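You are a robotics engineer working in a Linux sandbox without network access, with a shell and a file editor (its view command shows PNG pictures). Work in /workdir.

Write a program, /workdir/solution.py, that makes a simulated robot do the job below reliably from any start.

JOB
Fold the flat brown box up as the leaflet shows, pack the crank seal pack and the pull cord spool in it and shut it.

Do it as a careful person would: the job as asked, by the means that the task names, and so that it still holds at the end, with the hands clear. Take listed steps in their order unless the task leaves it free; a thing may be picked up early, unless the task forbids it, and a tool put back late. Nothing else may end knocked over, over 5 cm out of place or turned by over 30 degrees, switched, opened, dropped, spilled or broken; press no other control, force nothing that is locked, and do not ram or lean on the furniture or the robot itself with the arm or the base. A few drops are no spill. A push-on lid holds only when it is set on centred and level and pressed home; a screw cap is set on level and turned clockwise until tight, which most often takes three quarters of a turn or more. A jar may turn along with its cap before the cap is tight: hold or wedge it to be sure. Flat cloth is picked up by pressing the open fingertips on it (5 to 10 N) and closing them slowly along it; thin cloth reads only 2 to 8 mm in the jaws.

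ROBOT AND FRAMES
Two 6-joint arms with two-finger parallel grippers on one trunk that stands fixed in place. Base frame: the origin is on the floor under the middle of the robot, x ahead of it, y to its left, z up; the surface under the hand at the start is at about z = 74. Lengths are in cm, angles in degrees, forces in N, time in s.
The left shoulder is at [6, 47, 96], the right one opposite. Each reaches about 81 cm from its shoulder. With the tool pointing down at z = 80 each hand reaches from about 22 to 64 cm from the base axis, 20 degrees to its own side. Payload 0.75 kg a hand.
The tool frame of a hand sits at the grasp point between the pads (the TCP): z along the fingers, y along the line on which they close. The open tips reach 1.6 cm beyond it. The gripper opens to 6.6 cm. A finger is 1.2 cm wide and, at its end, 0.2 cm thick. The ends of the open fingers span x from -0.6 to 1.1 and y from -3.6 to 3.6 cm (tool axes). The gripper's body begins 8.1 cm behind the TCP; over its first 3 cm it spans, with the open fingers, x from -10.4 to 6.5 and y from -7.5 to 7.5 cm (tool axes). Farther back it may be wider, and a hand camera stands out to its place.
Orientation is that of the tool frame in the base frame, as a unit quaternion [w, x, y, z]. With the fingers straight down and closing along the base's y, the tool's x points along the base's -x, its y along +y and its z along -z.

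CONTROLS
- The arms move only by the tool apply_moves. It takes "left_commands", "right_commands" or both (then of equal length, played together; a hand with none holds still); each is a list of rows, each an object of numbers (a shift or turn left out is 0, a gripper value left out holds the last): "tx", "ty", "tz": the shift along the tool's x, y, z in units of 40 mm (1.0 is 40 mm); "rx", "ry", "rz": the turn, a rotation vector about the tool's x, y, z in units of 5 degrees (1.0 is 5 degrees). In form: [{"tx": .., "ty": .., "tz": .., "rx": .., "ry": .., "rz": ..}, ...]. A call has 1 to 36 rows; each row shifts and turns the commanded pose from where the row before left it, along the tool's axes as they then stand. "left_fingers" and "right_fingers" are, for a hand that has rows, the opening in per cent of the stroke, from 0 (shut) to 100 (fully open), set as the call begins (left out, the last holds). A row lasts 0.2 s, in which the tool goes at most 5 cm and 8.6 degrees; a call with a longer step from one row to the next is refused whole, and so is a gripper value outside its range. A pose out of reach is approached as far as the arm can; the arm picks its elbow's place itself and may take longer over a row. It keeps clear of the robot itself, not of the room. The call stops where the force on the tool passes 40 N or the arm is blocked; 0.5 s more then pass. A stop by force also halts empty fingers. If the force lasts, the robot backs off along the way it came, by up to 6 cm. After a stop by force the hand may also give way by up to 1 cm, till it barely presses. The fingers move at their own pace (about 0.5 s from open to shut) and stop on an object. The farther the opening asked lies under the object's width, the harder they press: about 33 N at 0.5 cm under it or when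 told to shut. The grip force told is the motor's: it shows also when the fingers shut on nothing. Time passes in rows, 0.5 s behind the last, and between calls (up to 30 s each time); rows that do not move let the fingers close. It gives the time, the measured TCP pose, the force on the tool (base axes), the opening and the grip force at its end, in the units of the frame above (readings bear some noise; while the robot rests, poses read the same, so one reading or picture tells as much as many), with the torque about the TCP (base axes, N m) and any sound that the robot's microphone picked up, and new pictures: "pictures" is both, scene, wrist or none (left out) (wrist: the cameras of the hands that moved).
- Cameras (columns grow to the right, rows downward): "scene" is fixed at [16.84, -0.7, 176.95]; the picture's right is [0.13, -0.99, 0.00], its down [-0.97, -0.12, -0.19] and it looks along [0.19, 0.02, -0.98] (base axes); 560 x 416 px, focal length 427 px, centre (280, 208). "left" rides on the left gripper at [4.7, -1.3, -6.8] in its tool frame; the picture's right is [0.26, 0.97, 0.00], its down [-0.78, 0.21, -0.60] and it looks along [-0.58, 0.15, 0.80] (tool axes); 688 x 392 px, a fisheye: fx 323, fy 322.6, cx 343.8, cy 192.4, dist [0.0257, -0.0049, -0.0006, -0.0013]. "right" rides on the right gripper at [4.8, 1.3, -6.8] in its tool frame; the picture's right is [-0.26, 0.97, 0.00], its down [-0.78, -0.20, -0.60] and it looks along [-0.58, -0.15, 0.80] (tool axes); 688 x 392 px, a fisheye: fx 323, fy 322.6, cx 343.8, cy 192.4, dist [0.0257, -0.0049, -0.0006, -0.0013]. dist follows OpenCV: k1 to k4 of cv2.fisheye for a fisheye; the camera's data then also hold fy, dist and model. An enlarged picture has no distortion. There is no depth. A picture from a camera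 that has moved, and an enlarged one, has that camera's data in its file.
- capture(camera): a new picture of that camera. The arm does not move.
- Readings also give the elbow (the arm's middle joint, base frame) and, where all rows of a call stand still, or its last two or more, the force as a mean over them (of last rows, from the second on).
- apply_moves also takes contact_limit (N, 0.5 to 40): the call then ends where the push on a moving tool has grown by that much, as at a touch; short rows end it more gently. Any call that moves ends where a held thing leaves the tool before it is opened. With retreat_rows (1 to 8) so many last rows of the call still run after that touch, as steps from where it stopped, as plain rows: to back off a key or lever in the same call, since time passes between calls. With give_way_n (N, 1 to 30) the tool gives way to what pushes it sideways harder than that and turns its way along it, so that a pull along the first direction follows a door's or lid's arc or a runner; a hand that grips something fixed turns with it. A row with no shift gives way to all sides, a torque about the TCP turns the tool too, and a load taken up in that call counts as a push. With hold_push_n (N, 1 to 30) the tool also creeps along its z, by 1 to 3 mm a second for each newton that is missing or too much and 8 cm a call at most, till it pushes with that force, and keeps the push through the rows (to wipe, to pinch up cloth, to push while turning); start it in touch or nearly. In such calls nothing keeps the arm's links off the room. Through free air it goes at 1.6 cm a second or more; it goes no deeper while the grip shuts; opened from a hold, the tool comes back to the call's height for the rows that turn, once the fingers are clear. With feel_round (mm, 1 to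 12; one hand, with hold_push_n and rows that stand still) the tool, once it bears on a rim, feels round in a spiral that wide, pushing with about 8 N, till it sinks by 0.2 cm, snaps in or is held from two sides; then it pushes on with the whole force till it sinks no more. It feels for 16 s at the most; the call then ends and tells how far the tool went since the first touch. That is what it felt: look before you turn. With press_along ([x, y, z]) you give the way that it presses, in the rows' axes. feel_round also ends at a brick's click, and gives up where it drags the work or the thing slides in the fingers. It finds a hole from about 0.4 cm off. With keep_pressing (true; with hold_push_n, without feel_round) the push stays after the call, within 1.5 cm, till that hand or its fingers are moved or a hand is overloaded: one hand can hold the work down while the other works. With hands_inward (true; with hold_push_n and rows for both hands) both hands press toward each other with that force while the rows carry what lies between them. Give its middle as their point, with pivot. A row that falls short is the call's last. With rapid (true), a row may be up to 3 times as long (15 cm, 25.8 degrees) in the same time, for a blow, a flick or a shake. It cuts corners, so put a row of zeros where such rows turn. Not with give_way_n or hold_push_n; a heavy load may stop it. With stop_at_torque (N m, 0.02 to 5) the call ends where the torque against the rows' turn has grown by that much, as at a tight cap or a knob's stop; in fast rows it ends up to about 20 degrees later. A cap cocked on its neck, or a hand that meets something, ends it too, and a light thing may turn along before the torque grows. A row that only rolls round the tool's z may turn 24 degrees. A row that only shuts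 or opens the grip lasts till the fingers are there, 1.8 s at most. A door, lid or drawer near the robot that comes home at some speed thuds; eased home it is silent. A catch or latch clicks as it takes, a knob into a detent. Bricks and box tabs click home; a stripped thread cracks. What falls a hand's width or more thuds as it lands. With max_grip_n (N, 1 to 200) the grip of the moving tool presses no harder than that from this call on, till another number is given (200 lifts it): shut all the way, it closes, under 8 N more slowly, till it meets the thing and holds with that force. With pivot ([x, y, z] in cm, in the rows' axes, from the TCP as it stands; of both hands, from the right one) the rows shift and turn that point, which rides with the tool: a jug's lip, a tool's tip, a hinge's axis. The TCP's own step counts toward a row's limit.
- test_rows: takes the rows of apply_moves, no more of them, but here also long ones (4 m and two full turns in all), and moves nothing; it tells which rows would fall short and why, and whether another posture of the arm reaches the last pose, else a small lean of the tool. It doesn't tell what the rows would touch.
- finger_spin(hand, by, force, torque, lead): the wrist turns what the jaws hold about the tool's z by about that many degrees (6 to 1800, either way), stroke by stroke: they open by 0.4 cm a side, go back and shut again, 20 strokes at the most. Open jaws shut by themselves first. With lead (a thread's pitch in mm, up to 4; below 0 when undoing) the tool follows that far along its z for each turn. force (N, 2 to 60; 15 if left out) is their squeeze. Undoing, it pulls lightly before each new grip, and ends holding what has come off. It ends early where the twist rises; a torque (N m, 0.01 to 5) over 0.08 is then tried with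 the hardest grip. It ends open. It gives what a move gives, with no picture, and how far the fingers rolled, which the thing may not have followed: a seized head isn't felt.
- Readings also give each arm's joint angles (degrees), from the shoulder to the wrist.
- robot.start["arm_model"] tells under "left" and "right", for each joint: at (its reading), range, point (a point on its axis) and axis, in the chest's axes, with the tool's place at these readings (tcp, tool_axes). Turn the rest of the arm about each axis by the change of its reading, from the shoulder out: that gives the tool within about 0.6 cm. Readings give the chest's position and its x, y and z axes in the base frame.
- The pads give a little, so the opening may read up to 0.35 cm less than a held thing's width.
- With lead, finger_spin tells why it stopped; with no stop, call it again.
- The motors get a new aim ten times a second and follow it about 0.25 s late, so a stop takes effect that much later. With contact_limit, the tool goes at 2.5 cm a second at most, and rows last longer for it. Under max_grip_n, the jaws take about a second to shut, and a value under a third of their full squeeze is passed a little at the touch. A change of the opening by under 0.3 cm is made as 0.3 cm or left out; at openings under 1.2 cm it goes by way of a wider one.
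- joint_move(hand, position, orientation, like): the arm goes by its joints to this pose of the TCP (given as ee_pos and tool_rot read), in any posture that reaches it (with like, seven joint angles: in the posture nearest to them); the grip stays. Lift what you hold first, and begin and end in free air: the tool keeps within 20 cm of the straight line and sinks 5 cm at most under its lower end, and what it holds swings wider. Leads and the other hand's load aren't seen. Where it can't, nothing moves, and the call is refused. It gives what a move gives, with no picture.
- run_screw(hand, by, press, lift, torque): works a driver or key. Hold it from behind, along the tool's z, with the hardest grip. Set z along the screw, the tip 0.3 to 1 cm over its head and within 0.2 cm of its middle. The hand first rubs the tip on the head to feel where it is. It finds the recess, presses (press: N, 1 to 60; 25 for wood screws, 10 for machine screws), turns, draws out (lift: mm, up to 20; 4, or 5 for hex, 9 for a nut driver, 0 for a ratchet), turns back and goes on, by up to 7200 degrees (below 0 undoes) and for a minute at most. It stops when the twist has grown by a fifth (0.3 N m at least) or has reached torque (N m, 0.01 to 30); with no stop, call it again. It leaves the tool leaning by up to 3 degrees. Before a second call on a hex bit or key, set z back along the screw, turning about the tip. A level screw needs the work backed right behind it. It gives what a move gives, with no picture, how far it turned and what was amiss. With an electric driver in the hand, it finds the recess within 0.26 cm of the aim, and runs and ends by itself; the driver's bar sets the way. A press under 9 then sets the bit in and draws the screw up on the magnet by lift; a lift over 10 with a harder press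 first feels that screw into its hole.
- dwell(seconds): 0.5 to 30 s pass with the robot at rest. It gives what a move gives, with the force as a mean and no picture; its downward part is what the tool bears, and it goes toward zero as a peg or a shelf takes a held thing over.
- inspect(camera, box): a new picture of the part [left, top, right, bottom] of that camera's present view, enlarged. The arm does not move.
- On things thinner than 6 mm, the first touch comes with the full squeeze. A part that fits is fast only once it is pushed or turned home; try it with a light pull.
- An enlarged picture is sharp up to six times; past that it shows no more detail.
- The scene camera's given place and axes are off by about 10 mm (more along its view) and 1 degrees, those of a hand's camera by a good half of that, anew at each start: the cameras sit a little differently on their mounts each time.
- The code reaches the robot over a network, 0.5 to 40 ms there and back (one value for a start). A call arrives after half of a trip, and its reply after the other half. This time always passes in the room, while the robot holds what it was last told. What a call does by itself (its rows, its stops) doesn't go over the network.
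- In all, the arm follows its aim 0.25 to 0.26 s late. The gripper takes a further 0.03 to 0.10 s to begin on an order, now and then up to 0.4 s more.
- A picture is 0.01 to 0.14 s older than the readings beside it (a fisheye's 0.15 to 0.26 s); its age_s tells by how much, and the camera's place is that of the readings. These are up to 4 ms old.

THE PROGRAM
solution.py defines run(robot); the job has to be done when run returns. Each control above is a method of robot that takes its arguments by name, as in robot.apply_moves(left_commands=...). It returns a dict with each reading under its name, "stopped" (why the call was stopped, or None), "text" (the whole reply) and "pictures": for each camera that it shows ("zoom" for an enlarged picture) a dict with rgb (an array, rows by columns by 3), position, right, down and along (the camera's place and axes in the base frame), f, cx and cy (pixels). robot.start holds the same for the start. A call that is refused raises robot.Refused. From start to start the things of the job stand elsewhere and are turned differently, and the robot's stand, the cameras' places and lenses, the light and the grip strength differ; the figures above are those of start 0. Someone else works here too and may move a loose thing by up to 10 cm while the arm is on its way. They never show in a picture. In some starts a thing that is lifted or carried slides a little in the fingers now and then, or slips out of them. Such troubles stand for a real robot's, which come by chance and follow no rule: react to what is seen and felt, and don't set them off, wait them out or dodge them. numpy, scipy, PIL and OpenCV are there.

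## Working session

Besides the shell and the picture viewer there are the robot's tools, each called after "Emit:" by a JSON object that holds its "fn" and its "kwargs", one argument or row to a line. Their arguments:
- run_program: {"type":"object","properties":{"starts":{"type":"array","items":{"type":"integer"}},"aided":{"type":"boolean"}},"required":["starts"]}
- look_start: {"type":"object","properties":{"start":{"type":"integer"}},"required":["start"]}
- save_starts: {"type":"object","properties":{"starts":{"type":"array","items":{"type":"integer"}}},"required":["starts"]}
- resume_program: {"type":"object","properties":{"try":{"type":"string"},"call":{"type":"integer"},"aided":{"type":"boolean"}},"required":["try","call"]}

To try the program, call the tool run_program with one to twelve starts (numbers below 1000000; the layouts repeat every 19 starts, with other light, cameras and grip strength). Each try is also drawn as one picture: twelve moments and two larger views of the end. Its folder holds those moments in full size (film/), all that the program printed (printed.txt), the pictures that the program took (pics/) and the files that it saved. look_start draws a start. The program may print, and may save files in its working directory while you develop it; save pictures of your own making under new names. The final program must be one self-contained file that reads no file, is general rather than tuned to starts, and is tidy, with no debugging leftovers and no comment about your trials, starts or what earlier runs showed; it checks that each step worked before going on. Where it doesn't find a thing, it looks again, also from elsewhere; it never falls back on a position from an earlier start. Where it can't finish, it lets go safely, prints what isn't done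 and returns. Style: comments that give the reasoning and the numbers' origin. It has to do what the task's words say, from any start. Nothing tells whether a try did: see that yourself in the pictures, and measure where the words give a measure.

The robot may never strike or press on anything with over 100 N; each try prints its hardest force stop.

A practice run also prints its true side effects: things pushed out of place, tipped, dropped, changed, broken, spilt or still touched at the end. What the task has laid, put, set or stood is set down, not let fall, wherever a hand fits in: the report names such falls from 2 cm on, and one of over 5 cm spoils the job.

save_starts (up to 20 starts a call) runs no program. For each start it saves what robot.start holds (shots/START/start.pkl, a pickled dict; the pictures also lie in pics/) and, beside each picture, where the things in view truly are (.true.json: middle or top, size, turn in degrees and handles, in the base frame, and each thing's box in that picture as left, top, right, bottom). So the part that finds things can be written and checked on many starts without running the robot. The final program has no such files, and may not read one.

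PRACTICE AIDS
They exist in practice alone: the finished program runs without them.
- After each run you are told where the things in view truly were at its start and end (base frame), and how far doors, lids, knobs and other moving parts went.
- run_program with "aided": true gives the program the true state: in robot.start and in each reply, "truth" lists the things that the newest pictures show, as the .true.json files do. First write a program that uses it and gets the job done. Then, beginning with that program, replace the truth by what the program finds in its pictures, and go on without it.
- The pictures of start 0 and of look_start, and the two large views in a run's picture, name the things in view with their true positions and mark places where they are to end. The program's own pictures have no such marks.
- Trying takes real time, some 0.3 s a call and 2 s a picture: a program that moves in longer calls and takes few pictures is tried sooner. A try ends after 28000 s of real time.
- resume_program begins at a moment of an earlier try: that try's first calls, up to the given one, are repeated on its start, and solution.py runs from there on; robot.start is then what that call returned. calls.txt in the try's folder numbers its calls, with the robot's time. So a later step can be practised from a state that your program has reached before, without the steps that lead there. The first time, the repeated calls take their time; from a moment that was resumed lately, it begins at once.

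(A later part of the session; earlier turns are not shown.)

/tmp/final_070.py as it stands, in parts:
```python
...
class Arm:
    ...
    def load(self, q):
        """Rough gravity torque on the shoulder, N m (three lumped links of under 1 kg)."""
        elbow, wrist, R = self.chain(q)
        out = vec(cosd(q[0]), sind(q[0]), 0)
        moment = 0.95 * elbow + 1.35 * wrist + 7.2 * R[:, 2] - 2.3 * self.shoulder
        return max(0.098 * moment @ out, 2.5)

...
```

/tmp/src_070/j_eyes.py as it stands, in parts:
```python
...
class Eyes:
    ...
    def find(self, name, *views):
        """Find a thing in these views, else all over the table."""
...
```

Emit:
{"fn": "run_program", "kwargs": {
  "starts": [112,113,114,115,116,117,118,119,120,121,122,123]
}}

```text
start 112: the program ran to its end; ended at 974 s after 575 calls; force stops 0; side effects: none; picture: runs/070_start112/film.png
truly, at the start (base frame, cm): flat brown box middle [37.0, 15.9, 74.1], turned 20.0 degrees; crank seal pack middle [30.3, -18.8, 74.9], turned 41.0 degrees; flat brown box inside top [36.9, 16.0, 74.3], turned 20.0 degrees; pull cord spool middle [44.1, -12.3, 75.0], turned -17.0 degrees; flat brown box left side middle [26.1, 11.8, 74.1], turned to -0.0 degrees (shut 90.0, open 0.0); flat brown box front wall middle [40.7, 5.9, 74.1], turned to -0.0 degrees (shut 90.0, open 0.0); flat brown box left front ear middle [29.7, 2.2, 74.1], turned to -0.0 degrees (shut 90.0, open 0.0); flat brown box back wall middle [33.3, 25.8, 74.1], turned to -0.0 degrees (shut 90.0, open 0.0); flat brown box left back ear middle [22.6, 21.4, 74.1], turned to 0.0 degrees (shut 90.0, open 0.0); flat brown box wall top middle [41.8, 2.9, 74.1], turned to -0.0 degrees (shut 90.0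, open 0.0); flat brown box right side middle [47.8, 19.9, 74.1], turned to -0.0 degrees (shut 90.0, open 0.0); flat brown box inner wall middle [42.9, -0.1, 74.1], turned to -0.0 degrees (shut 90.0, open 0.0); flat brown box right front ear middle [51.4, 10.3, 74.1], turned to -0.0 degrees (shut 90.0, open 0.0); flat brown box right back ear middle [44.2, 29.5, 74.1], turned to 0.0 degrees (shut 90.0, open 0.0); flat brown box lid middle [29.8, 35.2, 74.1], turned to 0.0 degrees (shut 90.0, open 0.0); flat brown box left lid wing middle [19.9, 31.9, 74.1], turned to 0.0 degrees (shut 90.0, open 0.0)
truly, at the end (base frame, cm): flat brown box inside top [33.4, -0.1, 74.3], turned -19.0 degrees; flat brown box wall top middle [30.9, -7.2, 80.0], turned to 80.0 degrees (shut 90.0, open 0.0); flat brown box front wall middle [30.8, -7.5, 77.1], turned to 89.6 degrees (shut 90.0, open 0.0); flat brown box back wall middle [35.8, 7.1, 77.1], turned to 88.0 degrees (shut 90.0, open 0.0); flat brown box inner wall middle [31.1, -6.9, 77.2], turned to 99.2 degrees (shut 90.0, open 0.0); flat brown box lid flap middle [31.2, -6.4, 76.9], turned to 85.4 degrees (shut 90.0, open 0.0); flat brown box left lid wing middle [25.6, 2.8, 77.4], turned to 88.7 degrees (shut 90.0, open 0.0)
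truly, parts that move: flat brown box left side turns from 90 (shut) to 0 (open) degrees: -0 at the start, -0 to 155 on the way, 89.9 at the end; flat brown box front wall turns from 90 (shut) to 0 (open) degrees: -0 at the start, -4.1 to 90.5 on the way, 89.6 at the end; flat brown box left front ear turns from 90 (shut) to 0 (open) degrees: -0 at the start, -58.6 to 156.4 on the way, 89.6 at the end; flat brown box back wall turns from 90 (shut) to 0 (open) degrees: -0 at the start, -1.4 to 90.4 on the way, 88 at the end; flat brown box left back ear turns from 90 (shut) to 0 (open) degrees: 0 at the start, -58.6 to 155.7 on the way, 89.4 at the end; flat brown box wall top turns from 90 (shut) to 0 (open) degrees: -0 at the start, -0.6 to 97.3 on the way, 80 at the end; flat brown box right side turns from 90 (shut) to 0 (open) degrees: -0 at the start, -0 to 159.1 on the way, 89.9 at the end; flat brown box inner wall turns from 90 (shut) to 0 (open) degrees: -0 at the start, -0 to 110.4 on the way, 99.2 at the end
The box is folded, packed and shut.

start 113: the program ran to its end; ended at 900 s after 538 calls; force stops 0; side effects: none; picture: runs/070_start113/film.png
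truly, at the start (base frame, cm): flat brown box middle [28.3, -0.2, 74.1], turned -16.0 degrees; crank seal pack middle [28.8, -37.7, 74.9], turned 62.0 degrees; flat brown box inside top [28.3, 0.0, 74.3], turned -16.0 degrees; pull cord spool middle [48.5, -20.9, 75.0], turned -107.0 degrees; flat brown box back wall middle [31.1, 10.0, 74.1], turned to -0.0 degrees (shut 90.0, open 0.0); flat brown box right side middle [39.4, -3.3, 74.1], turned to -0.0 degrees (shut 90.0, open 0.0); flat brown box front wall middle [25.4, -10.3, 74.1], turned to -0.0 degrees (shut 90.0, open 0.0); flat brown box left side middle [17.1, 3.0, 74.1], turned to -0.0 degrees (shut 90.0, open 0.0); flat brown box right back ear middle [42.2, 6.6, 74.1], turned to 0.0 degrees (shut 90.0, open 0.0); flat brown box wall top middle [24.5, -13.4, 74.1], turned to -0.0 degrees (shut 90.0, open 0.0); flat brown box left back ear middle [19.9, 12.9, 74.1], turned to 0.0 degrees (shut 90.0, open 0.0); flat brown box right front ear middle [36.6, -13.2, 74.1], turned to -0.0 degrees (shut 90.0, open 0.0); flat brown box left front ear middle [14.3, -6.9, 74.1], turned to -0.0 degrees (shut 90.0, open 0.0); flat brown box inner wall middle [23.6, -16.5, 74.1], turned to -0.0 degrees (shut 90.0, open 0.0); flat brown box lid middle [33.9, 19.7, 74.1], turned to 0.0 degrees (shut 90.0, open 0.0); flat brown box right lid wing middle [44.0, 17.2, 74.1], turned to 0.0 degrees (shut 90.0, open 0.0)
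truly, at the end (base frame, cm): flat brown box inside top [35.9, 0.5, 74.3], turned -10.0 degrees; flat brown box wall top middle [34.6, -6.9, 80.0], turned to 80.3 degrees (shut 90.0, open 0.0); flat brown box left back ear middle [31.6, 8.6, 77.0], turned to 89.5 degrees (shut 90.0, open 0.0); flat brown box back wall middle [37.3, 8.0, 77.1], turned to 87.9 degrees (shut 90.0, open 0.0); flat brown box front wall middle [34.6, -7.2, 77.1], turned to 89.6 degrees (shut 90.0, open 0.0); flat brown box inner wall middle [34.7, -6.5, 77.2], turned to 98.9 degrees (shut 90.0, open 0.0); flat brown box lid flap middle [34.8, -6.0, 77.2], turned to 86.5 degrees (shut 90.0, open 0.0)
truly, parts that move: flat brown box back wall turns from 90 (shut) to 0 (open) degrees: -0 at the start, -1 to 90.4 on the way, 87.9 at the end; flat brown box right side turns from 90 (shut) to 0 (open) degrees: -0 at the start, -0 to 152.3 on the way, 89.5 at the end; flat brown box front wall turns from 90 (shut) to 0 (open) degrees: -0 at the start, -0.5 to 90.5 on the way, 89.6 at the end; flat brown box left side turns from 90 (shut) to 0 (open) degrees: -0 at the start, -0 to 154.1 on the way, 90.1 at the end; flat brown box right back ear turns from 90 (shut) to 0 (open) degrees: 0 at the start, -48.6 to 153.4 on the way, 89.4 at the end; flat brown box wall top turns from 90 (shut) to 0 (open) degrees: -0 at the start, -0.5 to 97.2 on the way, 80.3 at the end; flat brown box left back ear turns from 90 (shut) to 0 (open) degrees: 0 at the start, -55.4 to 155.2 on the way, 89.5 at the end; flat brown box right front ear turns from 90 (shut) to 0 (open) degrees: -0 at the start, -48.7 to 154 on the way, 89.6 at the end
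The box is folded, packed and shut.

start 114: the program ran to its end; ended at 934 s after 568 calls; force stops 0; side effects: none; picture: runs/070_start114/film.png
truly, at the start (base frame, cm): flat brown box middle [31.1, 10.9, 74.1], turned -3.0 degrees; crank seal pack middle [32.3, -23.6, 74.9], turned -144.0 degrees; flat brown box inside top [31.1, 11.1, 74.3], turned -3.0 degrees; pull cord spool middle [52.4, -24.4, 75.0], turned -159.0 degrees; flat brown box back wall middle [31.7, 21.5, 74.1], turned to -0.0 degrees (shut 90.0, open 0.0); flat brown box right side middle [42.7, 10.3, 74.1], turned to -0.0 degrees (shut 90.0, open 0.0); flat brown box right back ear middle [43.2, 20.5, 74.1], turned to 0.0 degrees (shut 90.0, open 0.0); flat brown box inner wall middle [30.2, -6.1, 74.1], turned to -0.0 degrees (shut 90.0, open 0.0); flat brown box left side middle [19.6, 11.5, 74.1], turned to -0.0 degrees (shut 90.0, open 0.0); flat brown box front wall middle [30.6, 0.3, 74.1], turned to -0.0 degrees (shut 90.0, open 0.0); flat brown box left back ear middle [20.1, 21.7, 74.1], turned to 0.0 degrees (shut 90.0, open 0.0); flat brown box right front ear middle [42.1, 0.0, 74.1], turned to -0.0 degrees (shut 90.0, open 0.0); flat brown box wall top middle [30.4, -2.9, 74.1], turned to -0.0 degrees (shut 90.0, open 0.0); flat brown box lid middle [32.2, 31.5, 74.1], turned to 0.0 degrees (shut 90.0, open 0.0); flat brown box left front ear middle [19.0, 1.2, 74.1], turned to -0.0 degrees (shut 90.0, open 0.0); flat brown box right lid wing middle [42.6, 31.3, 74.1], turned to 0.0 degrees (shut 90.0, open 0.0)
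truly, at the end (base frame, cm): flat brown box wall top middle [44.3, -11.1, 80.0], turned to 80.3 degrees (shut 90.0, open 0.0); flat brown box front wall middle [44.3, -11.4, 77.1], turned to 89.6 degrees (shut 90.0, open 0.0); flat brown box inner wall middle [44.2, -10.7, 77.2], turned to 98.8 degrees (shut 90.0, open 0.0); flat brown box left side middle [35.0, -4.5, 77.1], turned to 89.9 degrees (shut 90.0, open 0.0); flat brown box left lid wing middle [35.4, -4.0, 77.4], turned to 89.8 degrees (shut 90.0, open 0.0)
truly, parts that move: flat brown box back wall turns from 90 (shut) to 0 (open) degrees: -0 at the start, -0.6 to 90.4 on the way, 88 at the end; flat brown box right side turns from 90 (shut) to 0 (open) degrees: -0 at the start, -0 to 155.9 on the way, 89.8 at the end; flat brown box right back ear turns from 90 (shut) to 0 (open) degrees: 0 at the start, -60.9 to 153.6 on the way, 89.4 at the end; flat brown box inner wall turns from 90 (shut) to 0 (open) degrees: -0 at the start, -0 to 110.6 on the way, 98.8 at the end; flat brown box left side turns from 90 (shut) to 0 (open) degrees: -0 at the start, -0 to 157 on the way, 89.9 at the end; flat brown box front wall turns from 90 (shut) to 0 (open) degrees: -0 at the start, -0.9 to 90.5 on the way, 89.6 at the end; flat brown box left back ear turns from 90 (shut) to 0 (open) degrees: 0 at the start, -65.1 to 155.9 on the way, 89.5 at the end; flat brown box right front ear turns from 90 (shut) to 0 (open) degrees: -0 at the start, -61 to 154.6 on the way, 89.6 at the end
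Trouble: the right hand's grip reads 0.04 cm
The box is folded, packed and shut.

start 115: the program ran to its end; ended at 927 s after 554 calls; force stops 0; side effects: none; picture: runs/070_start115/film.png
truly, at the start (base frame, cm): flat brown box middle [32.0, 11.5, 74.1], turned 2.0 degrees; crank seal pack middle [30.2, -30.9, 74.9], turned -1.0 degrees; flat brown box inside top [32.0, 11.6, 74.3], turned 2.0 degrees; pull cord spool middle [34.4, -18.1, 75.0], turned -73.0 degrees; flat brown box front wall middle [32.4, 0.9, 74.1], turned to -0.0 degrees (shut 90.0, open 0.0); flat brown box right side middle [43.6, 11.8, 74.1], turned to -0.0 degrees (shut 90.0, open 0.0); flat brown box wall top middle [32.4, -2.3, 74.1], turned to -0.0 degrees (shut 90.0, open 0.0); flat brown box right front ear middle [43.9, 1.5, 74.1], turned to -0.0 degrees (shut 90.0, open 0.0); flat brown box inner wall middle [32.5, -5.5, 74.1], turned to -0.0 degrees (shut 90.0, open 0.0); flat brown box back wall middle [31.7, 22.0, 74.1], turned to -0.0 degrees (shut 90.0, open 0.0); flat brown box left side middle [20.5, 11.1, 74.1], turned to -0.0 degrees (shut 90.0, open 0.0); flat brown box left front ear middle [20.8, 0.9, 74.1], turned to -0.0 degrees (shut 90.0, open 0.0); flat brown box right back ear middle [43.3, 22.1, 74.1], turned to 0.0 degrees (shut 90.0, open 0.0); flat brown box left back ear middle [20.2, 21.4, 74.1], turned to 0.0 degrees (shut 90.0, open 0.0); flat brown box lid middle [31.4, 32.1, 74.1], turned to 0.0 degrees (shut 90.0, open 0.0); flat brown box right lid wing middle [41.8, 32.7, 74.1], turned to 0.0 degrees (shut 90.0, open 0.0)
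truly, at the end (base frame, cm): flat brown box inside top [35.7, -0.3, 74.3], turned -11.0 degrees; flat brown box left back ear middle [31.4, 7.8, 77.1], turned to 89.5 degrees (shut 90.0, open 0.0); flat brown box left lid wing middle [27.7, 1.5, 77.5], turned to 92.2 degrees (shut 90.0, open 0.0); flat brown box left side middle [27.1, 1.2, 77.1], turned to 90.0 degrees (shut 90.0, open 0.0); flat brown box wall top middle [34.3, -7.7, 80.0], turned to 81.4 degrees (shut 90.0, open 0.0); flat brown box front wall middle [34.2, -8.0, 77.1], turned to 89.6 degrees (shut 90.0, open 0.0); flat brown box inner wall middle [34.3, -7.3, 77.2], turned to 98.4 degrees (shut 90.0, open 0.0); flat brown box back wall middle [37.1, 7.2, 77.1], turned to 87.9 degrees (shut 90.0, open 0.0); flat brown box lid middle [35.8, 0.2, 79.7], turned to 94.1 degrees (shut 90.0, open 0.0)
truly, parts that move: flat brown box front wall turns from 90 (shut) to 0 (open) degrees: -0 at the start, -0 to 90.5 on the way, 89.6 at the end; flat brown box right side turns from 90 (shut) to 0 (open) degrees: -0 at the start, -0 to 157 on the way, 89.7 at the end; flat brown box wall top turns from 90 (shut) to 0 (open) degrees: -0 at the start, -0.5 to 97.2 on the way, 81.4 at the end; flat brown box right front ear turns from 90 (shut) to 0 (open) degrees: -0 at the start, -64.6 to 155.2 on the way, 89.6 at the end; flat brown box inner wall turns from 90 (shut) to 0 (open) degrees: -0 at the start, -0 to 109.8 on the way, 98.4 at the end; flat brown box back wall turns from 90 (shut) to 0 (open) degrees: -0 at the start, -0.6 to 90.4 on the way, 87.9 at the end; flat brown box left side turns from 90 (shut) to 0 (open) degrees: -0 at the start, -0 to 157.8 on the way, 90 at the end; flat brown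 box left front ear turns from 90 (shut) to 0 (open) degrees: -0 at the start, -67.4 to 155.6 on the way, 89.6 at the end
The box is folded, packed and shut.

start 116: the program ran to its end; ended at 1132 s after 671 calls; force stops 0; side effects: none; picture: runs/070_start116/film.png
truly, at the start (base frame, cm): flat brown box middle [44.1, 25.6, 74.1], turned 21.0 degrees; crank seal pack middle [28.1, -4.4, 74.9], turned 32.0 degrees; flat brown box inside top [44.1, 25.7, 74.3], turned 21.0 degrees; pull cord spool middle [52.5, -3.3, 75.0], turned 89.0 degrees; flat brown box back wall middle [40.3, 35.4, 74.1], turned to -0.0 degrees (shut 90.0, open 0.0); flat brown box left back ear middle [29.7, 31.0, 74.1], turned to 0.0 degrees (shut 90.0, open 0.0); flat brown box left front ear middle [37.1, 11.8, 74.1], turned to -0.0 degrees (shut 90.0, open 0.0); flat brown box left side middle [33.4, 21.4, 74.1], turned to -0.0 degrees (shut 90.0, open 0.0); flat brown box lid middle [36.7, 44.8, 74.1], turned to 0.0 degrees (shut 90.0, open 0.0); flat brown box left lid wing middle [26.9, 41.3, 74.1], turned to 0.0 degrees (shut 90.0, open 0.0); flat brown box inner wall middle [50.3, 9.7, 74.1], turned to -0.0 degrees (shut 90.0, open 0.0); flat brown box right back ear middle [51.2, 39.3, 74.1], turned to 0.0 degrees (shut 90.0, open 0.0); flat brown box wall top middle [49.1, 12.7, 74.1], turned to -0.0 degrees (shut 90.0, open 0.0); flat brown box right side middle [54.9, 29.7, 74.1], turned to -0.0 degrees (shut 90.0, open 0.0); flat brown box front wall middle [48.0, 15.7, 74.1], turned to -0.0 degrees (shut 90.0, open 0.0); flat brown box right lid wing middle [46.3, 48.9, 74.1], turned to 0.0 degrees (shut 90.0, open 0.0)
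truly, at the end (base frame, cm): flat brown box inside top [37.0, 0.0, 74.3], turned -3.0 degrees; flat brown box wall top middle [36.6, -7.5, 80.0], turned to 80.2 degrees (shut 90.0, open 0.0); flat brown box front wall middle [36.5, -7.8, 77.1], turned to 89.6 degrees (shut 90.0, open 0.0); flat brown box left back ear middle [31.8, 7.5, 77.1], turned to 89.5 degrees (shut 90.0, open 0.0); flat brown box inner wall middle [36.6, -7.1, 77.2], turned to 99.0 degrees (shut 90.0, open 0.0); flat brown box back wall middle [37.5, 7.6, 77.1], turned to 88.0 degrees (shut 90.0, open 0.0)
truly, parts that move: flat brown box back wall turns from 90 (shut) to 0 (open) degrees: -0 at the start, -0.5 to 90.4 on the way, 88 at the end; flat brown box left back ear turns from 90 (shut) to 0 (open) degrees: 0 at the start, -52.1 to 156 on the way, 89.5 at the end; flat brown box left front ear turns from 90 (shut) to 0 (open) degrees: -0 at the start, -52.2 to 155.3 on the way, 89.6 at the end; flat brown box left side turns from 90 (shut) to 0 (open) degrees: -0 at the start, -0 to 153.1 on the way, 90 at the end; flat brown box lid turns from 90 (shut) to 0 (open) degrees: 0 at the start, -2.9 to 94.4 on the way, 94.4 at the end; flat brown box left lid wing turns from 90 (shut) to 0 (open) degrees: 0 at the start, 0 to 159.1 on the way, 89.1 at the end; flat brown box inner wall turns from 90 (shut) to 0 (open) degrees: -0 at the start, -0 to 110.2 on the way, 99 at the end; flat brown box right back ear turns from 90 (shut) to 0 (open) degrees: 0 at the start, -65.1 to 153.8 on the way, 89.5 at the end
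Trouble: the right hand has met something
The box is folded, packed and shut.

start 117: the program ran to its end; ended at 838 s after 505 calls; force stops 0; side effects: none; picture: runs/070_start117/film.png
truly, at the start (base frame, cm): flat brown box middle [30.8, 4.0, 74.1], turned 22.0 degrees; crank seal pack middle [26.7, -27.8, 74.9], turned 113.0 degrees; flat brown box inside top [30.7, 4.2, 74.3], turned 22.0 degrees; pull cord spool middle [47.9, -21.7, 75.0], turned 159.0 degrees; flat brown box back wall middle [26.8, 13.8, 74.1], turned to -0.0 degrees (shut 90.0, open 0.0); flat brown box left side middle [20.1, -0.4, 74.1], turned to -0.0 degrees (shut 90.0, open 0.0); flat brown box left back ear middle [16.2, 9.1, 74.1], turned to 0.0 degrees (shut 90.0, open 0.0); flat brown box right side middle [41.5, 8.4, 74.1], turned to -0.0 degrees (shut 90.0, open 0.0); flat brown box front wall middle [34.8, -5.7, 74.1], turned to -0.0 degrees (shut 90.0, open 0.0); flat brown box right back ear middle [37.6, 17.9, 74.1], turned to 0.0 degrees (shut 90.0, open 0.0); flat brown box inner wall middle [37.3, -11.7, 74.1], turned to -0.0 degrees (shut 90.0, open 0.0); flat brown box left front ear middle [24.0, -9.8, 74.1], turned to -0.0 degrees (shut 90.0, open 0.0); flat brown box lid middle [23.0, 23.1, 74.1], turned to -0.0 degrees (shut 90.0, open 0.0); flat brown box wall top middle [36.1, -8.7, 74.1], turned to -0.0 degrees (shut 90.0, open 0.0); flat brown box right front ear middle [45.4, -1.0, 74.1], turned to -0.0 degrees (shut 90.0, open 0.0); flat brown box left lid wing middle [13.2, 19.5, 74.1], turned to 0.0 degrees (shut 90.0, open 0.0)
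truly, at the end (base frame, cm): flat brown box inside top [37.0, 0.7, 74.3], turned -2.0 degrees; flat brown box wall top middle [36.8, -6.8, 80.0], turned to 80.5 degrees (shut 90.0, open 0.0); flat brown box left back ear middle [31.6, 8.1, 77.0], turned to 89.5 degrees (shut 90.0, open 0.0); flat brown box back wall middle [37.3, 8.3, 77.1], turned to 88.0 degrees (shut 90.0, open 0.0); flat brown box front wall middle [36.8, -7.1, 77.1], turned to 89.6 degrees (shut 90.0, open 0.0); flat brown box inner wall middle [36.8, -6.4, 77.2], turned to 98.7 degrees (shut 90.0, open 0.0)
truly, parts that move: flat brown box back wall turns from 90 (shut) to 0 (open) degrees: -0 at the start, -1.3 to 90.4 on the way, 88 at the end; flat brown box left side turns from 90 (shut) to 0 (open) degrees: -0 at the start, -0 to 155.2 on the way, 90.3 at the end; flat brown box left back ear turns from 90 (shut) to 0 (open) degrees: 0 at the start, -59.1 to 155.6 on the way, 89.5 at the end; flat brown box right side turns from 90 (shut) to 0 (open) degrees: -0 at the start, -0 to 156.1 on the way, 90.4 at the end; flat brown box front wall turns from 90 (shut) to 0 (open) degrees: -0 at the start, -0.9 to 90.5 on the way, 89.6 at the end; flat brown box right back ear turns from 90 (shut) to 0 (open) degrees: 0 at the start, -61.9 to 153.2 on the way, 89.5 at the end; flat brown box inner wall turns from 90 (shut) to 0 (open) degrees: -0 at the start, -0 to 110.2 on the way, 98.7 at the end; flat brown box left front ear turns from 90 (shut) to 0 (open) degrees: -0 at the start, -59.1 to 155.8 on the way, 89.6 at the end
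The box is folded, packed and shut.

start 118: the program ran to its end; ended at 924 s after 563 calls; force stops 0; side effects: none; picture: runs/070_start118/film.png
truly, at the start (base frame, cm): flat brown box middle [33.0, 7.2, 74.1], turned 9.0 degrees; crank seal pack middle [44.0, -25.8, 74.9], turned 48.0 degrees; flat brown box inside top [33.0, 7.4, 74.3], turned 9.0 degrees; pull cord spool middle [31.3, -23.2, 75.0], turned 32.0 degrees; flat brown box left side middle [21.6, 5.4, 74.1], turned to -0.0 degrees (shut 90.0, open 0.0); flat brown box front wall middle [34.7, -3.2, 74.1], turned to -0.0 degrees (shut 90.0, open 0.0); flat brown box left front ear middle [23.3, -4.8, 74.1], turned to -0.0 degrees (shut 90.0, open 0.0); flat brown box inner wall middle [35.8, -9.6, 74.1], turned to -0.0 degrees (shut 90.0, open 0.0); flat brown box wall top middle [35.3, -6.4, 74.1], turned to -0.0 degrees (shut 90.0, open 0.0); flat brown box back wall middle [31.3, 17.7, 74.1], turned to -0.0 degrees (shut 90.0, open 0.0); flat brown box left back ear middle [20.0, 15.5, 74.1], turned to 0.0 degrees (shut 90.0, open 0.0); flat brown box right side middle [44.4, 9.1, 74.1], turned to -0.0 degrees (shut 90.0, open 0.0); flat brown box right front ear middle [46.1, -1.0, 74.1], turned to -0.0 degrees (shut 90.0, open 0.0); flat brown box right back ear middle [42.8, 19.2, 74.1], turned to 0.0 degrees (shut 90.0, open 0.0); flat brown box lid middle [29.7, 27.6, 74.1], turned to 0.0 degrees (shut 90.0, open 0.0); flat brown box left lid wing middle [19.4, 26.2, 74.1], turned to 0.0 degrees (shut 90.0, open 0.0)
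truly, at the end (base frame, cm): flat brown box inside top [35.1, 0.4, 74.3], turned -10.0 degrees; flat brown box wall top middle [33.8, -7.0, 80.0], turned to 81.3 degrees (shut 90.0, open 0.0); flat brown box left back ear middle [30.8, 8.5, 77.1], turned to 89.5 degrees (shut 90.0, open 0.0); flat brown box front wall middle [33.7, -7.4, 77.1], turned to 89.6 degrees (shut 90.0, open 0.0); flat brown box inner wall middle [33.8, -6.7, 77.2], turned to 98.8 degrees (shut 90.0, open 0.0); flat brown box back wall middle [36.5, 7.8, 77.1], turned to 88.0 degrees (shut 90.0, open 0.0); flat brown box lid flap middle [33.9, -6.3, 77.0], turned to 84.7 degrees (shut 90.0, open 0.0)
truly, parts that move: flat brown box left side turns from 90 (shut) to 0 (open) degrees: -0 at the start, -0 to 152.3 on the way, 89.7 at the end; flat brown box front wall turns from 90 (shut) to 0 (open) degrees: -0 at the start, -0.7 to 90.5 on the way, 89.6 at the end; flat brown box left front ear turns from 90 (shut) to 0 (open) degrees: -0 at the start, -49.2 to 155.6 on the way, 89.6 at the end; flat brown box inner wall turns from 90 (shut) to 0 (open) degrees: -0 at the start, -0 to 111 on the way, 98.8 at the end; flat brown box wall top turns from 90 (shut) to 0 (open) degrees: -0 at the start, -0.5 to 97.1 on the way, 81.3 at the end; flat brown box back wall turns from 90 (shut) to 0 (open) degrees: -0 at the start, -1 to 90.4 on the way, 88 at the end; flat brown box left back ear turns from 90 (shut) to 0 (open) degrees: 0 at the start, -49.1 to 155 on the way, 89.5 at the end; flat brown box right side turns from 90 (shut) to 0 (open) degrees: -0 at the start, -0 to 158.4 on the way, 89.9 at the end
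The box is folded, packed and shut.

start 119: the program ran to its end; ended at 880 s after 527 calls; force stops 0; side effects: none; picture: runs/070_start119/film.png
truly, at the start (base frame, cm): flat brown box middle [37.3, 10.1, 74.1], turned -1.0 degrees; crank seal pack middle [42.9, -27.1, 74.9], turned 149.0 degrees; flat brown box inside top [37.3, 10.2, 74.3], turned -1.0 degrees; pull cord spool middle [41.2, -16.9, 75.0], turned -87.0 degrees; flat brown box front wall middle [37.2, -0.5, 74.1], turned to -0.0 degrees (shut 90.0, open 0.0); flat brown box left side middle [25.7, 10.2, 74.1], turned to -0.0 degrees (shut 90.0, open 0.0); flat brown box left front ear middle [25.6, -0.1, 74.1], turned to -0.0 degrees (shut 90.0, open 0.0); flat brown box wall top middle [37.1, -3.8, 74.1], turned to -0.0 degrees (shut 90.0, open 0.0); flat brown box back wall middle [37.4, 20.6, 74.1], turned to -0.0 degrees (shut 90.0, open 0.0); flat brown box right side middle [48.8, 9.9, 74.1], turned to -0.0 degrees (shut 90.0, open 0.0); flat brown box inner wall middle [37.1, -6.9, 74.1], turned to -0.0 degrees (shut 90.0, open 0.0); flat brown box left back ear middle [25.9, 20.5, 74.1], turned to 0.0 degrees (shut 90.0, open 0.0); flat brown box right front ear middle [48.7, -0.3, 74.1], turned to -0.0 degrees (shut 90.0, open 0.0); flat brown box right back ear middle [49.0, 20.2, 74.1], turned to 0.0 degrees (shut 90.0, open 0.0); flat brown box lid middle [37.5, 30.7, 74.1], turned to 0.0 degrees (shut 90.0, open 0.0); flat brown box left lid wing middle [27.1, 31.2, 74.1], turned to 0.0 degrees (shut 90.0, open 0.0)
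truly, at the end (base frame, cm): flat brown box inside top [35.5, 0.8, 74.3], turned -10.0 degrees; flat brown box wall top middle [34.2, -6.6, 80.0], turned to 80.5 degrees (shut 90.0, open 0.0); flat brown box left back ear middle [31.2, 8.8, 77.1], turned to 89.5 degrees (shut 90.0, open 0.0); flat brown box back wall middle [36.9, 8.2, 77.1], turned to 87.9 degrees (shut 90.0, open 0.0); flat brown box front wall middle [34.1, -7.0, 77.1], turned to 89.6 degrees (shut 90.0, open 0.0); flat brown box inner wall middle [34.3, -6.3, 77.2], turned to 98.7 degrees (shut 90.0, open 0.0); flat brown box lid flap middle [34.3, -5.8, 77.1], turned to 86.4 degrees (shut 90.0, open 0.0)
truly, parts that move: flat brown box front wall turns from 90 (shut) to 0 (open) degrees: -0 at the start, -0.6 to 90.5 on the way, 89.6 at the end; flat brown box left side turns from 90 (shut) to 0 (open) degrees: -0 at the start, -0 to 154.5 on the way, 90 at the end; flat brown box left front ear turns from 90 (shut) to 0 (open) degrees: -0 at the start, -57 to 154.7 on the way, 89.6 at the end; flat brown box wall top turns from 90 (shut) to 0 (open) degrees: -0 at the start, -0.5 to 98.4 on the way, 80.5 at the end; flat brown box back wall turns from 90 (shut) to 0 (open) degrees: -0 at the start, -0.7 to 90.4 on the way, 87.9 at the end; flat brown box right side turns from 90 (shut) to 0 (open) degrees: -0 at the start, -0 to 158.8 on the way, 89.5 at the end; flat brown box inner wall turns from 90 (shut) to 0 (open) degrees: -0 at the start, -0 to 107.4 on the way, 98.7 at the end; flat brown box left back ear turns from 90 (shut) to 0 (open) degrees: 0 at the start, -57 to 155.7 on the way, 89.5 at the end
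The box is folded, packed and shut.

start 120: the program ran to its end; ended at 948 s after 566 calls; force stops 0; side effects: none; picture: runs/070_start120/film.png
truly, at the start (base frame, cm): flat brown box middle [28.7, 2.8, 74.1], turned -16.0 degrees; crank seal pack middle [52.1, -11.7, 74.9], turned 59.0 degrees; flat brown box inside top [28.7, 2.9, 74.3], turned -16.0 degrees; pull cord spool middle [45.9, -24.3, 75.0], turned 31.0 degrees; flat brown box back wall middle [31.6, 12.9, 74.1], turned to -0.0 degrees (shut 90.0, open 0.0); flat brown box right back ear middle [42.6, 9.4, 74.1], turned to 0.0 degrees (shut 90.0, open 0.0); flat brown box right side middle [39.8, -0.5, 74.1], turned to -0.0 degrees (shut 90.0, open 0.0); flat brown box lid middle [34.5, 22.6, 74.1], turned to 0.0 degrees (shut 90.0, open 0.0); flat brown box front wall middle [25.7, -7.4, 74.1], turned to -0.0 degrees (shut 90.0, open 0.0); flat brown box right lid wing middle [44.5, 20.0, 74.1], turned to 0.0 degrees (shut 90.0, open 0.0); flat brown box right front ear middle [36.9, -10.3, 74.1], turned to -0.0 degrees (shut 90.0, open 0.0); flat brown box left back ear middle [20.5, 15.8, 74.1], turned to 0.0 degrees (shut 90.0, open 0.0); flat brown box left side middle [17.6, 6.0, 74.1], turned to -0.0 degrees (shut 90.0, open 0.0); flat brown box wall top middle [24.8, -10.5, 74.1], turned to -0.0 degrees (shut 90.0, open 0.0); flat brown box left lid wing middle [24.6, 25.8, 74.1], turned to 0.0 degrees (shut 90.0, open 0.0); flat brown box left front ear middle [14.7, -3.9, 74.1], turned to -0.0 degrees (shut 90.0, open 0.0)
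truly, at the end (base frame, cm): flat brown box middle [38.9, -6.2, 74.1], turned -11.0 degrees; flat brown box wall top middle [37.6, -13.5, 80.0], turned to 80.6 degrees (shut 90.0, open 0.0); flat brown box front wall middle [37.5, -13.8, 77.1], turned to 89.6 degrees (shut 90.0, open 0.0); flat brown box inner wall middle [37.6, -13.1, 77.2], turned to 98.6 degrees (shut 90.0, open 0.0); leaflet middle [60.3, 25.8, 87.3], turned -88.0 degrees; flat brown box lid middle [39.1, -5.5, 79.6], turned to 94.5 degrees (shut 90.0, open 0.0); flat brown box left side middle [30.4, -4.6, 77.1], turned to 89.8 degrees (shut 90.0, open 0.0); flat brown box left lid wing middle [31.0, -4.3, 77.4], turned to 91.6 degrees (shut 90.0, open 0.0)
truly, parts that move: flat brown box back wall turns from 90 (shut) to 0 (open) degrees: -0 at the start, -1.4 to 90.4 on the way, 88 at the end; flat brown box right back ear turns from 90 (shut) to 0 (open) degrees: 0 at the start, -65.7 to 152.2 on the way, 89.5 at the end; flat brown box right side turns from 90 (shut) to 0 (open) degrees: -0 at the start, -0 to 157.3 on the way, 89.9 at the end; flat brown box lid turns from 90 (shut) to 0 (open) degrees: 0 at the start, -4.4 to 94.5 on the way, 94.5 at the end; flat brown box front wall turns from 90 (shut) to 0 (open) degrees: -0 at the start, -1.2 to 90.5 on the way, 89.6 at the end; flat brown box right lid wing turns from 90 (shut) to 0 (open) degrees: 0 at the start, -0.1 to 162 on the way, 92.1 at the end; flat brown box right front ear turns from 90 (shut) to 0 (open) degrees: -0 at the start, -65.8 to 155.2 on the way, 89.6 at the end; flat brown box left back ear turns from 90 (shut) to 0 (open) degrees: 0 at the start, -44.1 to 156 on the way, 89.5 at the end
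The box is folded, packed and shut.

start 121: the program ran to its end; ended at 910 s after 541 calls; force stops 0; side effects: none; picture: runs/070_start121/film.png
truly, at the start (base frame, cm): flat brown box middle [39.4, 12.2, 74.1], turned 11.0 degrees; crank seal pack middle [49.7, -25.6, 74.9], turned -62.0 degrees; flat brown box inside top [39.3, 12.4, 74.3], turned 11.0 degrees; pull cord spool middle [38.9, -16.1, 75.0], turned 154.0 degrees; flat brown box left side middle [28.0, 10.0, 74.1], turned to 0.0 degrees (shut 90.0, open 0.0); flat brown box left back ear middle [26.1, 20.1, 74.1], turned to 0.0 degrees (shut 90.0, open 0.0); flat brown box back wall middle [37.4, 22.6, 74.1], turned to -0.0 degrees (shut 90.0, open 0.0); flat brown box left front ear middle [30.0, 0.0, 74.1], turned to -0.0 degrees (shut 90.0, open 0.0); flat brown box front wall middle [41.4, 1.8, 74.1], turned to -0.0 degrees (shut 90.0, open 0.0); flat brown box left lid wing middle [25.2, 30.9, 74.1], turned to 0.0 degrees (shut 90.0, open 0.0); flat brown box lid middle [35.5, 32.5, 74.1], turned to 0.0 degrees (shut 90.0, open 0.0); flat brown box inner wall middle [42.6, -4.5, 74.1], turned to -0.0 degrees (shut 90.0, open 0.0); flat brown box right side middle [50.7, 14.4, 74.1], turned to -0.0 degrees (shut 90.0, open 0.0); flat brown box right back ear middle [48.8, 24.5, 74.1], turned to 0.0 degrees (shut 90.0, open 0.0); flat brown box wall top middle [42.0, -1.3, 74.1], turned to -0.0 degrees (shut 90.0, open 0.0); flat brown box right lid wing middle [45.6, 34.8, 74.1], turned to 0.0 degrees (shut 90.0, open 0.0)
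truly, at the end (base frame, cm): flat brown box inside top [38.0, 0.5, 74.3], turned -10.0 degrees; flat brown box left back ear middle [33.6, 8.6, 77.1], turned to 89.5 degrees (shut 90.0, open 0.0); flat brown box left lid wing middle [30.1, 2.2, 77.5], turned to 93.5 degrees (shut 90.0, open 0.0); flat brown box left side middle [29.5, 1.9, 77.1], turned to 89.8 degrees (shut 90.0, open 0.0); flat brown box wall top middle [36.7, -6.9, 80.0], turned to 81.3 degrees (shut 90.0, open 0.0); flat brown box front wall middle [36.7, -7.2, 77.1], turned to 89.6 degrees (shut 90.0, open 0.0); flat brown box inner wall middle [36.8, -6.5, 77.2], turned to 98.5 degrees (shut 90.0, open 0.0); flat brown box back wall middle [39.3, 8.0, 77.1], turned to 88.0 degrees (shut 90.0, open 0.0); flat brown box lid middle [38.1, 1.1, 79.7], turned to 94.1 degrees (shut 90.0, open 0.0)
truly, parts that move: flat brown box left side turns from 90 (shut) to 0 (open) degrees: 0 at the start, 0 to 155 on the way, 89.8 at the end; flat brown box left back ear turns from 90 (shut) to 0 (open) degrees: 0 at the start, -58.3 to 155.3 on the way, 89.5 at the end; flat brown box back wall turns from 90 (shut) to 0 (open) degrees: -0 at the start, -1.2 to 90.4 on the way, 88 at the end; flat brown box left front ear turns from 90 (shut) to 0 (open) degrees: -0 at the start, -58.3 to 155.9 on the way, 89.6 at the end; flat brown box front wall turns from 90 (shut) to 0 (open) degrees: -0 at the start, -0.2 to 90.5 on the way, 89.6 at the end; flat brown box left lid wing turns from 90 (shut) to 0 (open) degrees: 0 at the start, 0 to 162.7 on the way, 93.5 at the end; flat brown box lid turns from 90 (shut) to 0 (open) degrees: 0 at the start, -6.6 to 94.1 on the way, 94.1 at the end; flat brown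 box inner wall turns from 90 (shut) to 0 (open) degrees: -0 at the start, -0 to 109.9 on the way, 98.5 at the end
The box is folded, packed and shut.

start 122: the program ran to its end; ended at 989 s after 579 calls; force stops 0; side effects: none; picture: runs/070_start122/film.png
truly, at the start (base frame, cm): flat brown box middle [28.1, 8.7, 74.1], turned -37.0 degrees; crank seal pack middle [34.2, -18.2, 74.9], turned -53.0 degrees; flat brown box inside top [28.2, 8.8, 74.3], turned -37.0 degrees; pull cord spool middle [47.6, -17.6, 75.0], turned 134.0 degrees; flat brown box right front ear middle [31.2, -6.5, 74.1], turned to -0.0 degrees (shut 90.0, open 0.0); flat brown box right side middle [37.4, 1.8, 74.1], turned to -0.0 degrees (shut 90.0, open 0.0); flat brown box inner wall middle [17.9, -5.0, 74.1], turned to -0.0 degrees (shut 90.0, open 0.0); flat brown box wall top middle [19.8, -2.4, 74.1], turned to -0.0 degrees (shut 90.0, open 0.0); flat brown box left side middle [18.8, 15.5, 74.1], turned to -0.0 degrees (shut 90.0, open 0.0); flat brown box back wall middle [34.4, 17.1, 74.1], turned to -0.0 degrees (shut 90.0, open 0.0); flat brown box front wall middle [21.8, 0.2, 74.1], turned to -0.0 degrees (shut 90.0, open 0.0); flat brown box left back ear middle [24.9, 23.8, 74.1], turned to 0.0 degrees (shut 90.0, open 0.0); flat brown box right back ear middle [43.5, 10.0, 74.1], turned to 0.0 degrees (shut 90.0, open 0.0); flat brown box lid middle [40.4, 25.2, 74.1], turned to -0.0 degrees (shut 90.0, open 0.0); flat brown box left lid wing middle [32.2, 31.7, 74.1], turned to 0.0 degrees (shut 90.0, open 0.0); flat brown box right lid wing middle [48.9, 19.3, 74.1], turned to 0.0 degrees (shut 90.0, open 0.0)
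truly, at the end (base frame, cm): flat brown box inside top [33.6, 0.6, 74.3], turned -8.0 degrees; flat brown box wall top middle [32.5, -6.8, 80.0], turned to 80.8 degrees (shut 90.0, open 0.0); flat brown box left back ear middle [28.9, 8.5, 77.1], turned to 89.7 degrees (shut 90.0, open 0.0); flat brown box back wall middle [34.6, 8.2, 77.1], turned to 88.0 degrees (shut 90.0, open 0.0); flat brown box front wall middle [32.5, -7.1, 77.1], turned to 89.6 degrees (shut 90.0, open 0.0); flat brown box inner wall middle [32.6, -6.4, 77.2], turned to 98.4 degrees (shut 90.0, open 0.0); flat brown box lid middle [33.6, 1.2, 79.7], turned to 94.3 degrees (shut 90.0, open 0.0)
truly, parts that move: flat brown box right front ear turns from 90 (shut) to 0 (open) degrees: -0 at the start, -68.7 to 153.2 on the way, 89.6 at the end; flat brown box right side turns from 90 (shut) to 0 (open) degrees: -0 at the start, -0 to 158.2 on the way, 90 at the end; flat brown box inner wall turns from 90 (shut) to 0 (open) degrees: -0 at the start, -0 to 105.7 on the way, 98.4 at the end; flat brown box wall top turns from 90 (shut) to 0 (open) degrees: -0 at the start, -0.6 to 97.3 on the way, 80.8 at the end; flat brown box left side turns from 90 (shut) to 0 (open) degrees: -0 at the start, -0 to 152 on the way, 89.6 at the end; flat brown box back wall turns from 90 (shut) to 0 (open) degrees: -0 at the start, -2 to 90.4 on the way, 88 at the end; flat brown box front wall turns from 90 (shut) to 0 (open) degrees: -0 at the start, -0.3 to 90.5 on the way, 89.6 at the end; flat brown box left back ear turns from 90 (shut) to 0 (open) degrees: 0 at the start, -48.1 to 155.7 on the way, 89.7 at the end
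Trouble: the right hand's grip reads 0.0 cm
The box is folded, packed and shut.

start 123: the program ran to its end; ended at 835 s after 499 calls; force stops 0; side effects: none; picture: runs/070_start123/film.png
truly, at the start (base frame, cm): flat brown box middle [34.0, -1.9, 74.1], turned -17.0 degrees; crank seal pack middle [52.0, -24.9, 74.9], turned -6.0 degrees; flat brown box inside top [34.0, -1.7, 74.3], turned -17.0 degrees; pull cord spool middle [25.4, -29.8, 75.0], turned -65.0 degrees; flat brown box left side middle [22.9, 1.4, 74.1], turned to -0.0 degrees (shut 90.0, open 0.0); flat brown box left back ear middle [25.8, 11.3, 74.1], turned to 0.0 degrees (shut 90.0, open 0.0); flat brown box back wall middle [37.0, 8.3, 74.1], turned to -0.0 degrees (shut 90.0, open 0.0); flat brown box inner wall middle [29.1, -18.2, 74.1], turned to -0.0 degrees (shut 90.0, open 0.0); flat brown box left front ear middle [20.0, -8.4, 74.1], turned to -0.0 degrees (shut 90.0, open 0.0); flat brown box wall top middle [30.0, -15.1, 74.1], turned to -0.0 degrees (shut 90.0, open 0.0); flat brown box front wall middle [30.9, -12.0, 74.1], turned to -0.0 degrees (shut 90.0, open 0.0); flat brown box right front ear middle [42.1, -15.0, 74.1], turned to -0.0 degrees (shut 90.0, open 0.0); flat brown box left lid wing middle [30.0, 21.2, 74.1], turned to 0.0 degrees (shut 90.0, open 0.0); flat brown box lid middle [39.9, 17.9, 74.1], turned to 0.0 degrees (shut 90.0, open 0.0); flat brown box right side middle [45.1, -5.2, 74.1], turned to -0.0 degrees (shut 90.0, open 0.0); flat brown box right back ear middle [48.0, 4.6, 74.1], turned to 0.0 degrees (shut 90.0, open 0.0)
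truly, at the end (base frame, cm): flat brown box inside top [35.7, 0.5, 74.3], turned -10.0 degrees; flat brown box wall top middle [34.4, -6.9, 80.0], turned to 80.9 degrees (shut 90.0, open 0.0); flat brown box left back ear middle [31.4, 8.5, 77.1], turned to 89.5 degrees (shut 90.0, open 0.0); flat brown box front wall middle [34.4, -7.3, 77.1], turned to 89.6 degrees (shut 90.0, open 0.0); flat brown box back wall middle [37.1, 7.9, 77.1], turned to 88.0 degrees (shut 90.0, open 0.0); flat brown box inner wall middle [34.5, -6.6, 77.2], turned to 98.3 degrees (shut 90.0, open 0.0); flat brown box lid flap middle [34.6, -6.1, 76.9], turned to 85.6 degrees (shut 90.0, open 0.0)
truly, parts that move: flat brown box left side turns from 90 (shut) to 0 (open) degrees: -0 at the start, -0 to 153.6 on the way, 89.9 at the end; flat brown box left back ear turns from 90 (shut) to 0 (open) degrees: 0 at the start, -53.7 to 155 on the way, 89.5 at the end; flat brown box back wall turns from 90 (shut) to 0 (open) degrees: -0 at the start, -1.2 to 90.4 on the way, 88 at the end; flat brown box inner wall turns from 90 (shut) to 0 (open) degrees: -0 at the start, -0 to 111.2 on the way, 98.3 at the end; flat brown box left front ear turns from 90 (shut) to 0 (open) degrees: -0 at the start, -53.8 to 154.3 on the way, 89.6 at the end; flat brown box wall top turns from 90 (shut) to 0 (open) degrees: -0 at the start, -0.5 to 97.3 on the way, 80.9 at the end; flat brown box front wall turns from 90 (shut) to 0 (open) degrees: -0 at the start, -0.2 to 90.5 on the way, 89.6 at the end; flat brown box right front ear turns from 90 (shut) to 0 (open) degrees: -0 at the start, -71 to 153.7 on the way, 89.6 at the end
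The box is folded, packed and shut.
```

```bash
cd /workdir; ls runs/070_start112/film runs/070_start112/pics | head -30; ls runs/070_start112/pics | tail -14; python3 - <<'E'
from PIL import Image
print(Image.open('/workdir/runs/070_start112/film.png').size)
import glob,json
for f in glob.glob('/workdir/shots/6/pics/*true.json'):
    for t in (lambda d: d if isinstance(d,list) else d.get('things',d))(json.load(open(f))):
        if isinstance(t,dict) and 'leaflet' in t.get('name',''): print(f,t)
E
```

```text
runs/070_start112/film:
00_0s.png
01_176s.png
02_297s.png
03_458s.png
04_600s.png
05_672s.png
06_730s.png
07_802s.png
08_859s.png
09_901s.png
10_923s.png
11_974s.png

runs/070_start112/pics:
000_left.json
000_left.png
000_right.json
000_right.png
000_scene.json
000_scene.png
005_scene.json
005_scene.png
009_left.json
009_left.png
014_left.json
014_left.png
020_left.json
020_left.png
025_left.json
573_right.json
573_right.png
588_scene.json
588_scene.png
589_left.json
589_left.png
590_right.json
590_right.png
596_scene.json
596_scene.png
597_left.json
597_left.png
598_right.json
598_right.png
(1280, 1000)
```

View /workdir/runs/070_start120/film.png

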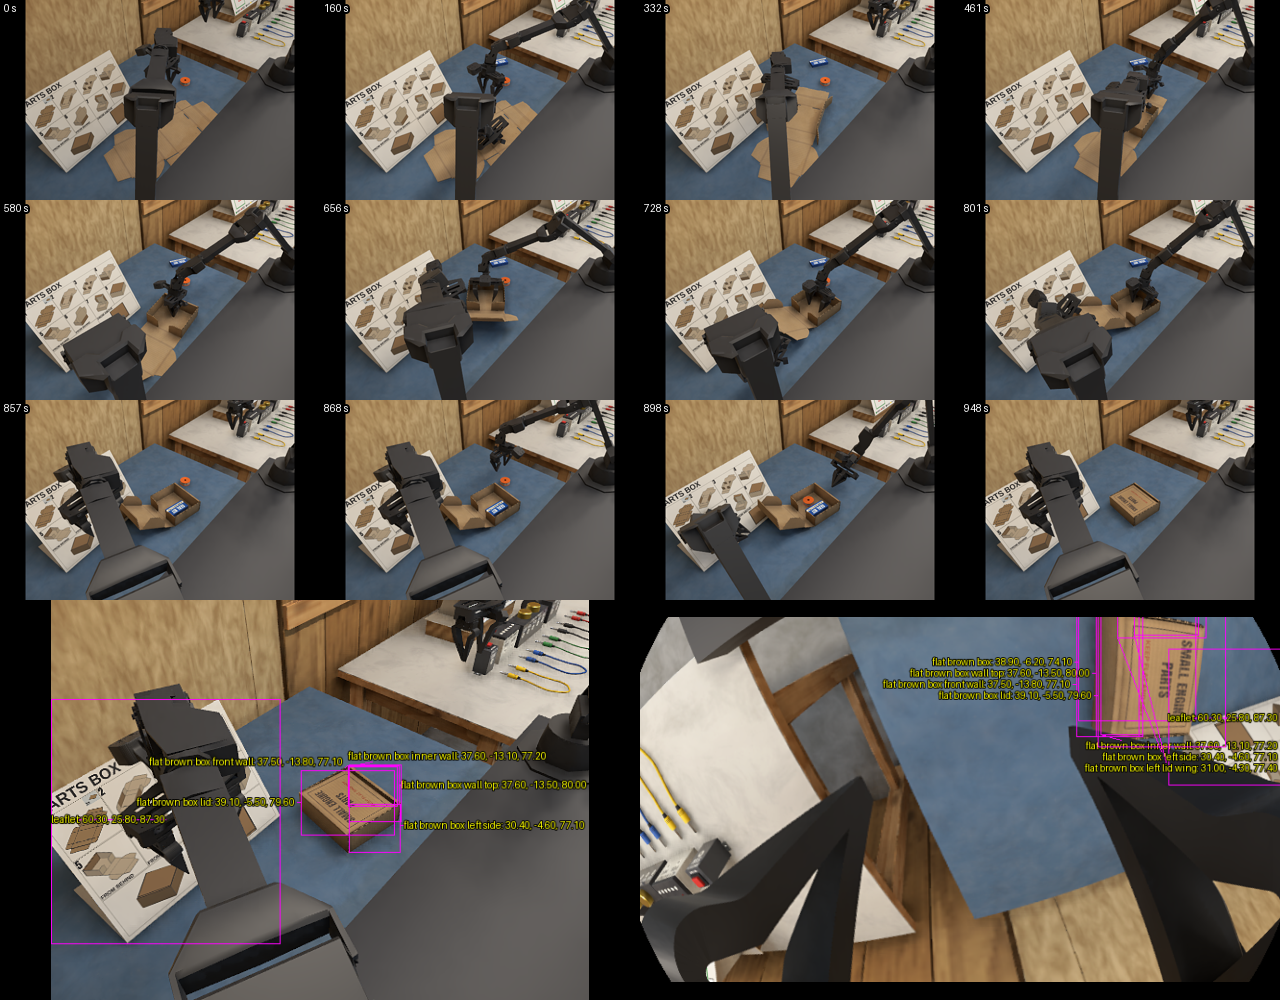

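```bash
cd /workdir && cat > /tmp/m.py <<'E'
import glob,sys,json,cv2,numpy as np
run=sys.argv[1]; tiles=[]
for d in sorted(glob.glob(f'runs/{run}_start*')):
    S=sorted(glob.glob(d+'/pics/*_scene.png'))
    out=[]
    for f in (S[-3],S[-1]):
        im=cv2.imread(f); c=im[20:260,160:400]
        c=cv2.resize(c,(250,250)); cv2.putText(c,d[-3:]+' '+f.split('/')[-1][:3],(3,16),0,.55,(0,255,255),2); out.append(c)
    tiles.append(np.hstack(out))
while len(tiles)%3: tiles.append(0*tiles[0])
cv2.imwrite('pics/z.png',np.vstack([np.hstack(tiles[i:i+3]) for i in range(0,len(tiles),3)]))
E
python3 /tmp/m.py 070; grep -rl leaflet shots/6 | head; python3 - <<'E'
import json,glob
for f in glob.glob('/workdir/shots/6/**/*.true.json',recursive=True):
    d=json.load(open(f)); s=json.dumps(d); i=s.find('leaflet'); print(f,s[max(i-10,0):i+170] if i>0 else None)
E
grep -o "leaflet.\{0,100\}" runs/069_start101/log.txt | head -3
```

```text
/workdir/shots/6/pics/000_scene.true.json None
/workdir/shots/6/pics/000_right.true.json None
/workdir/shots/6/pics/000_left.true.json None
```

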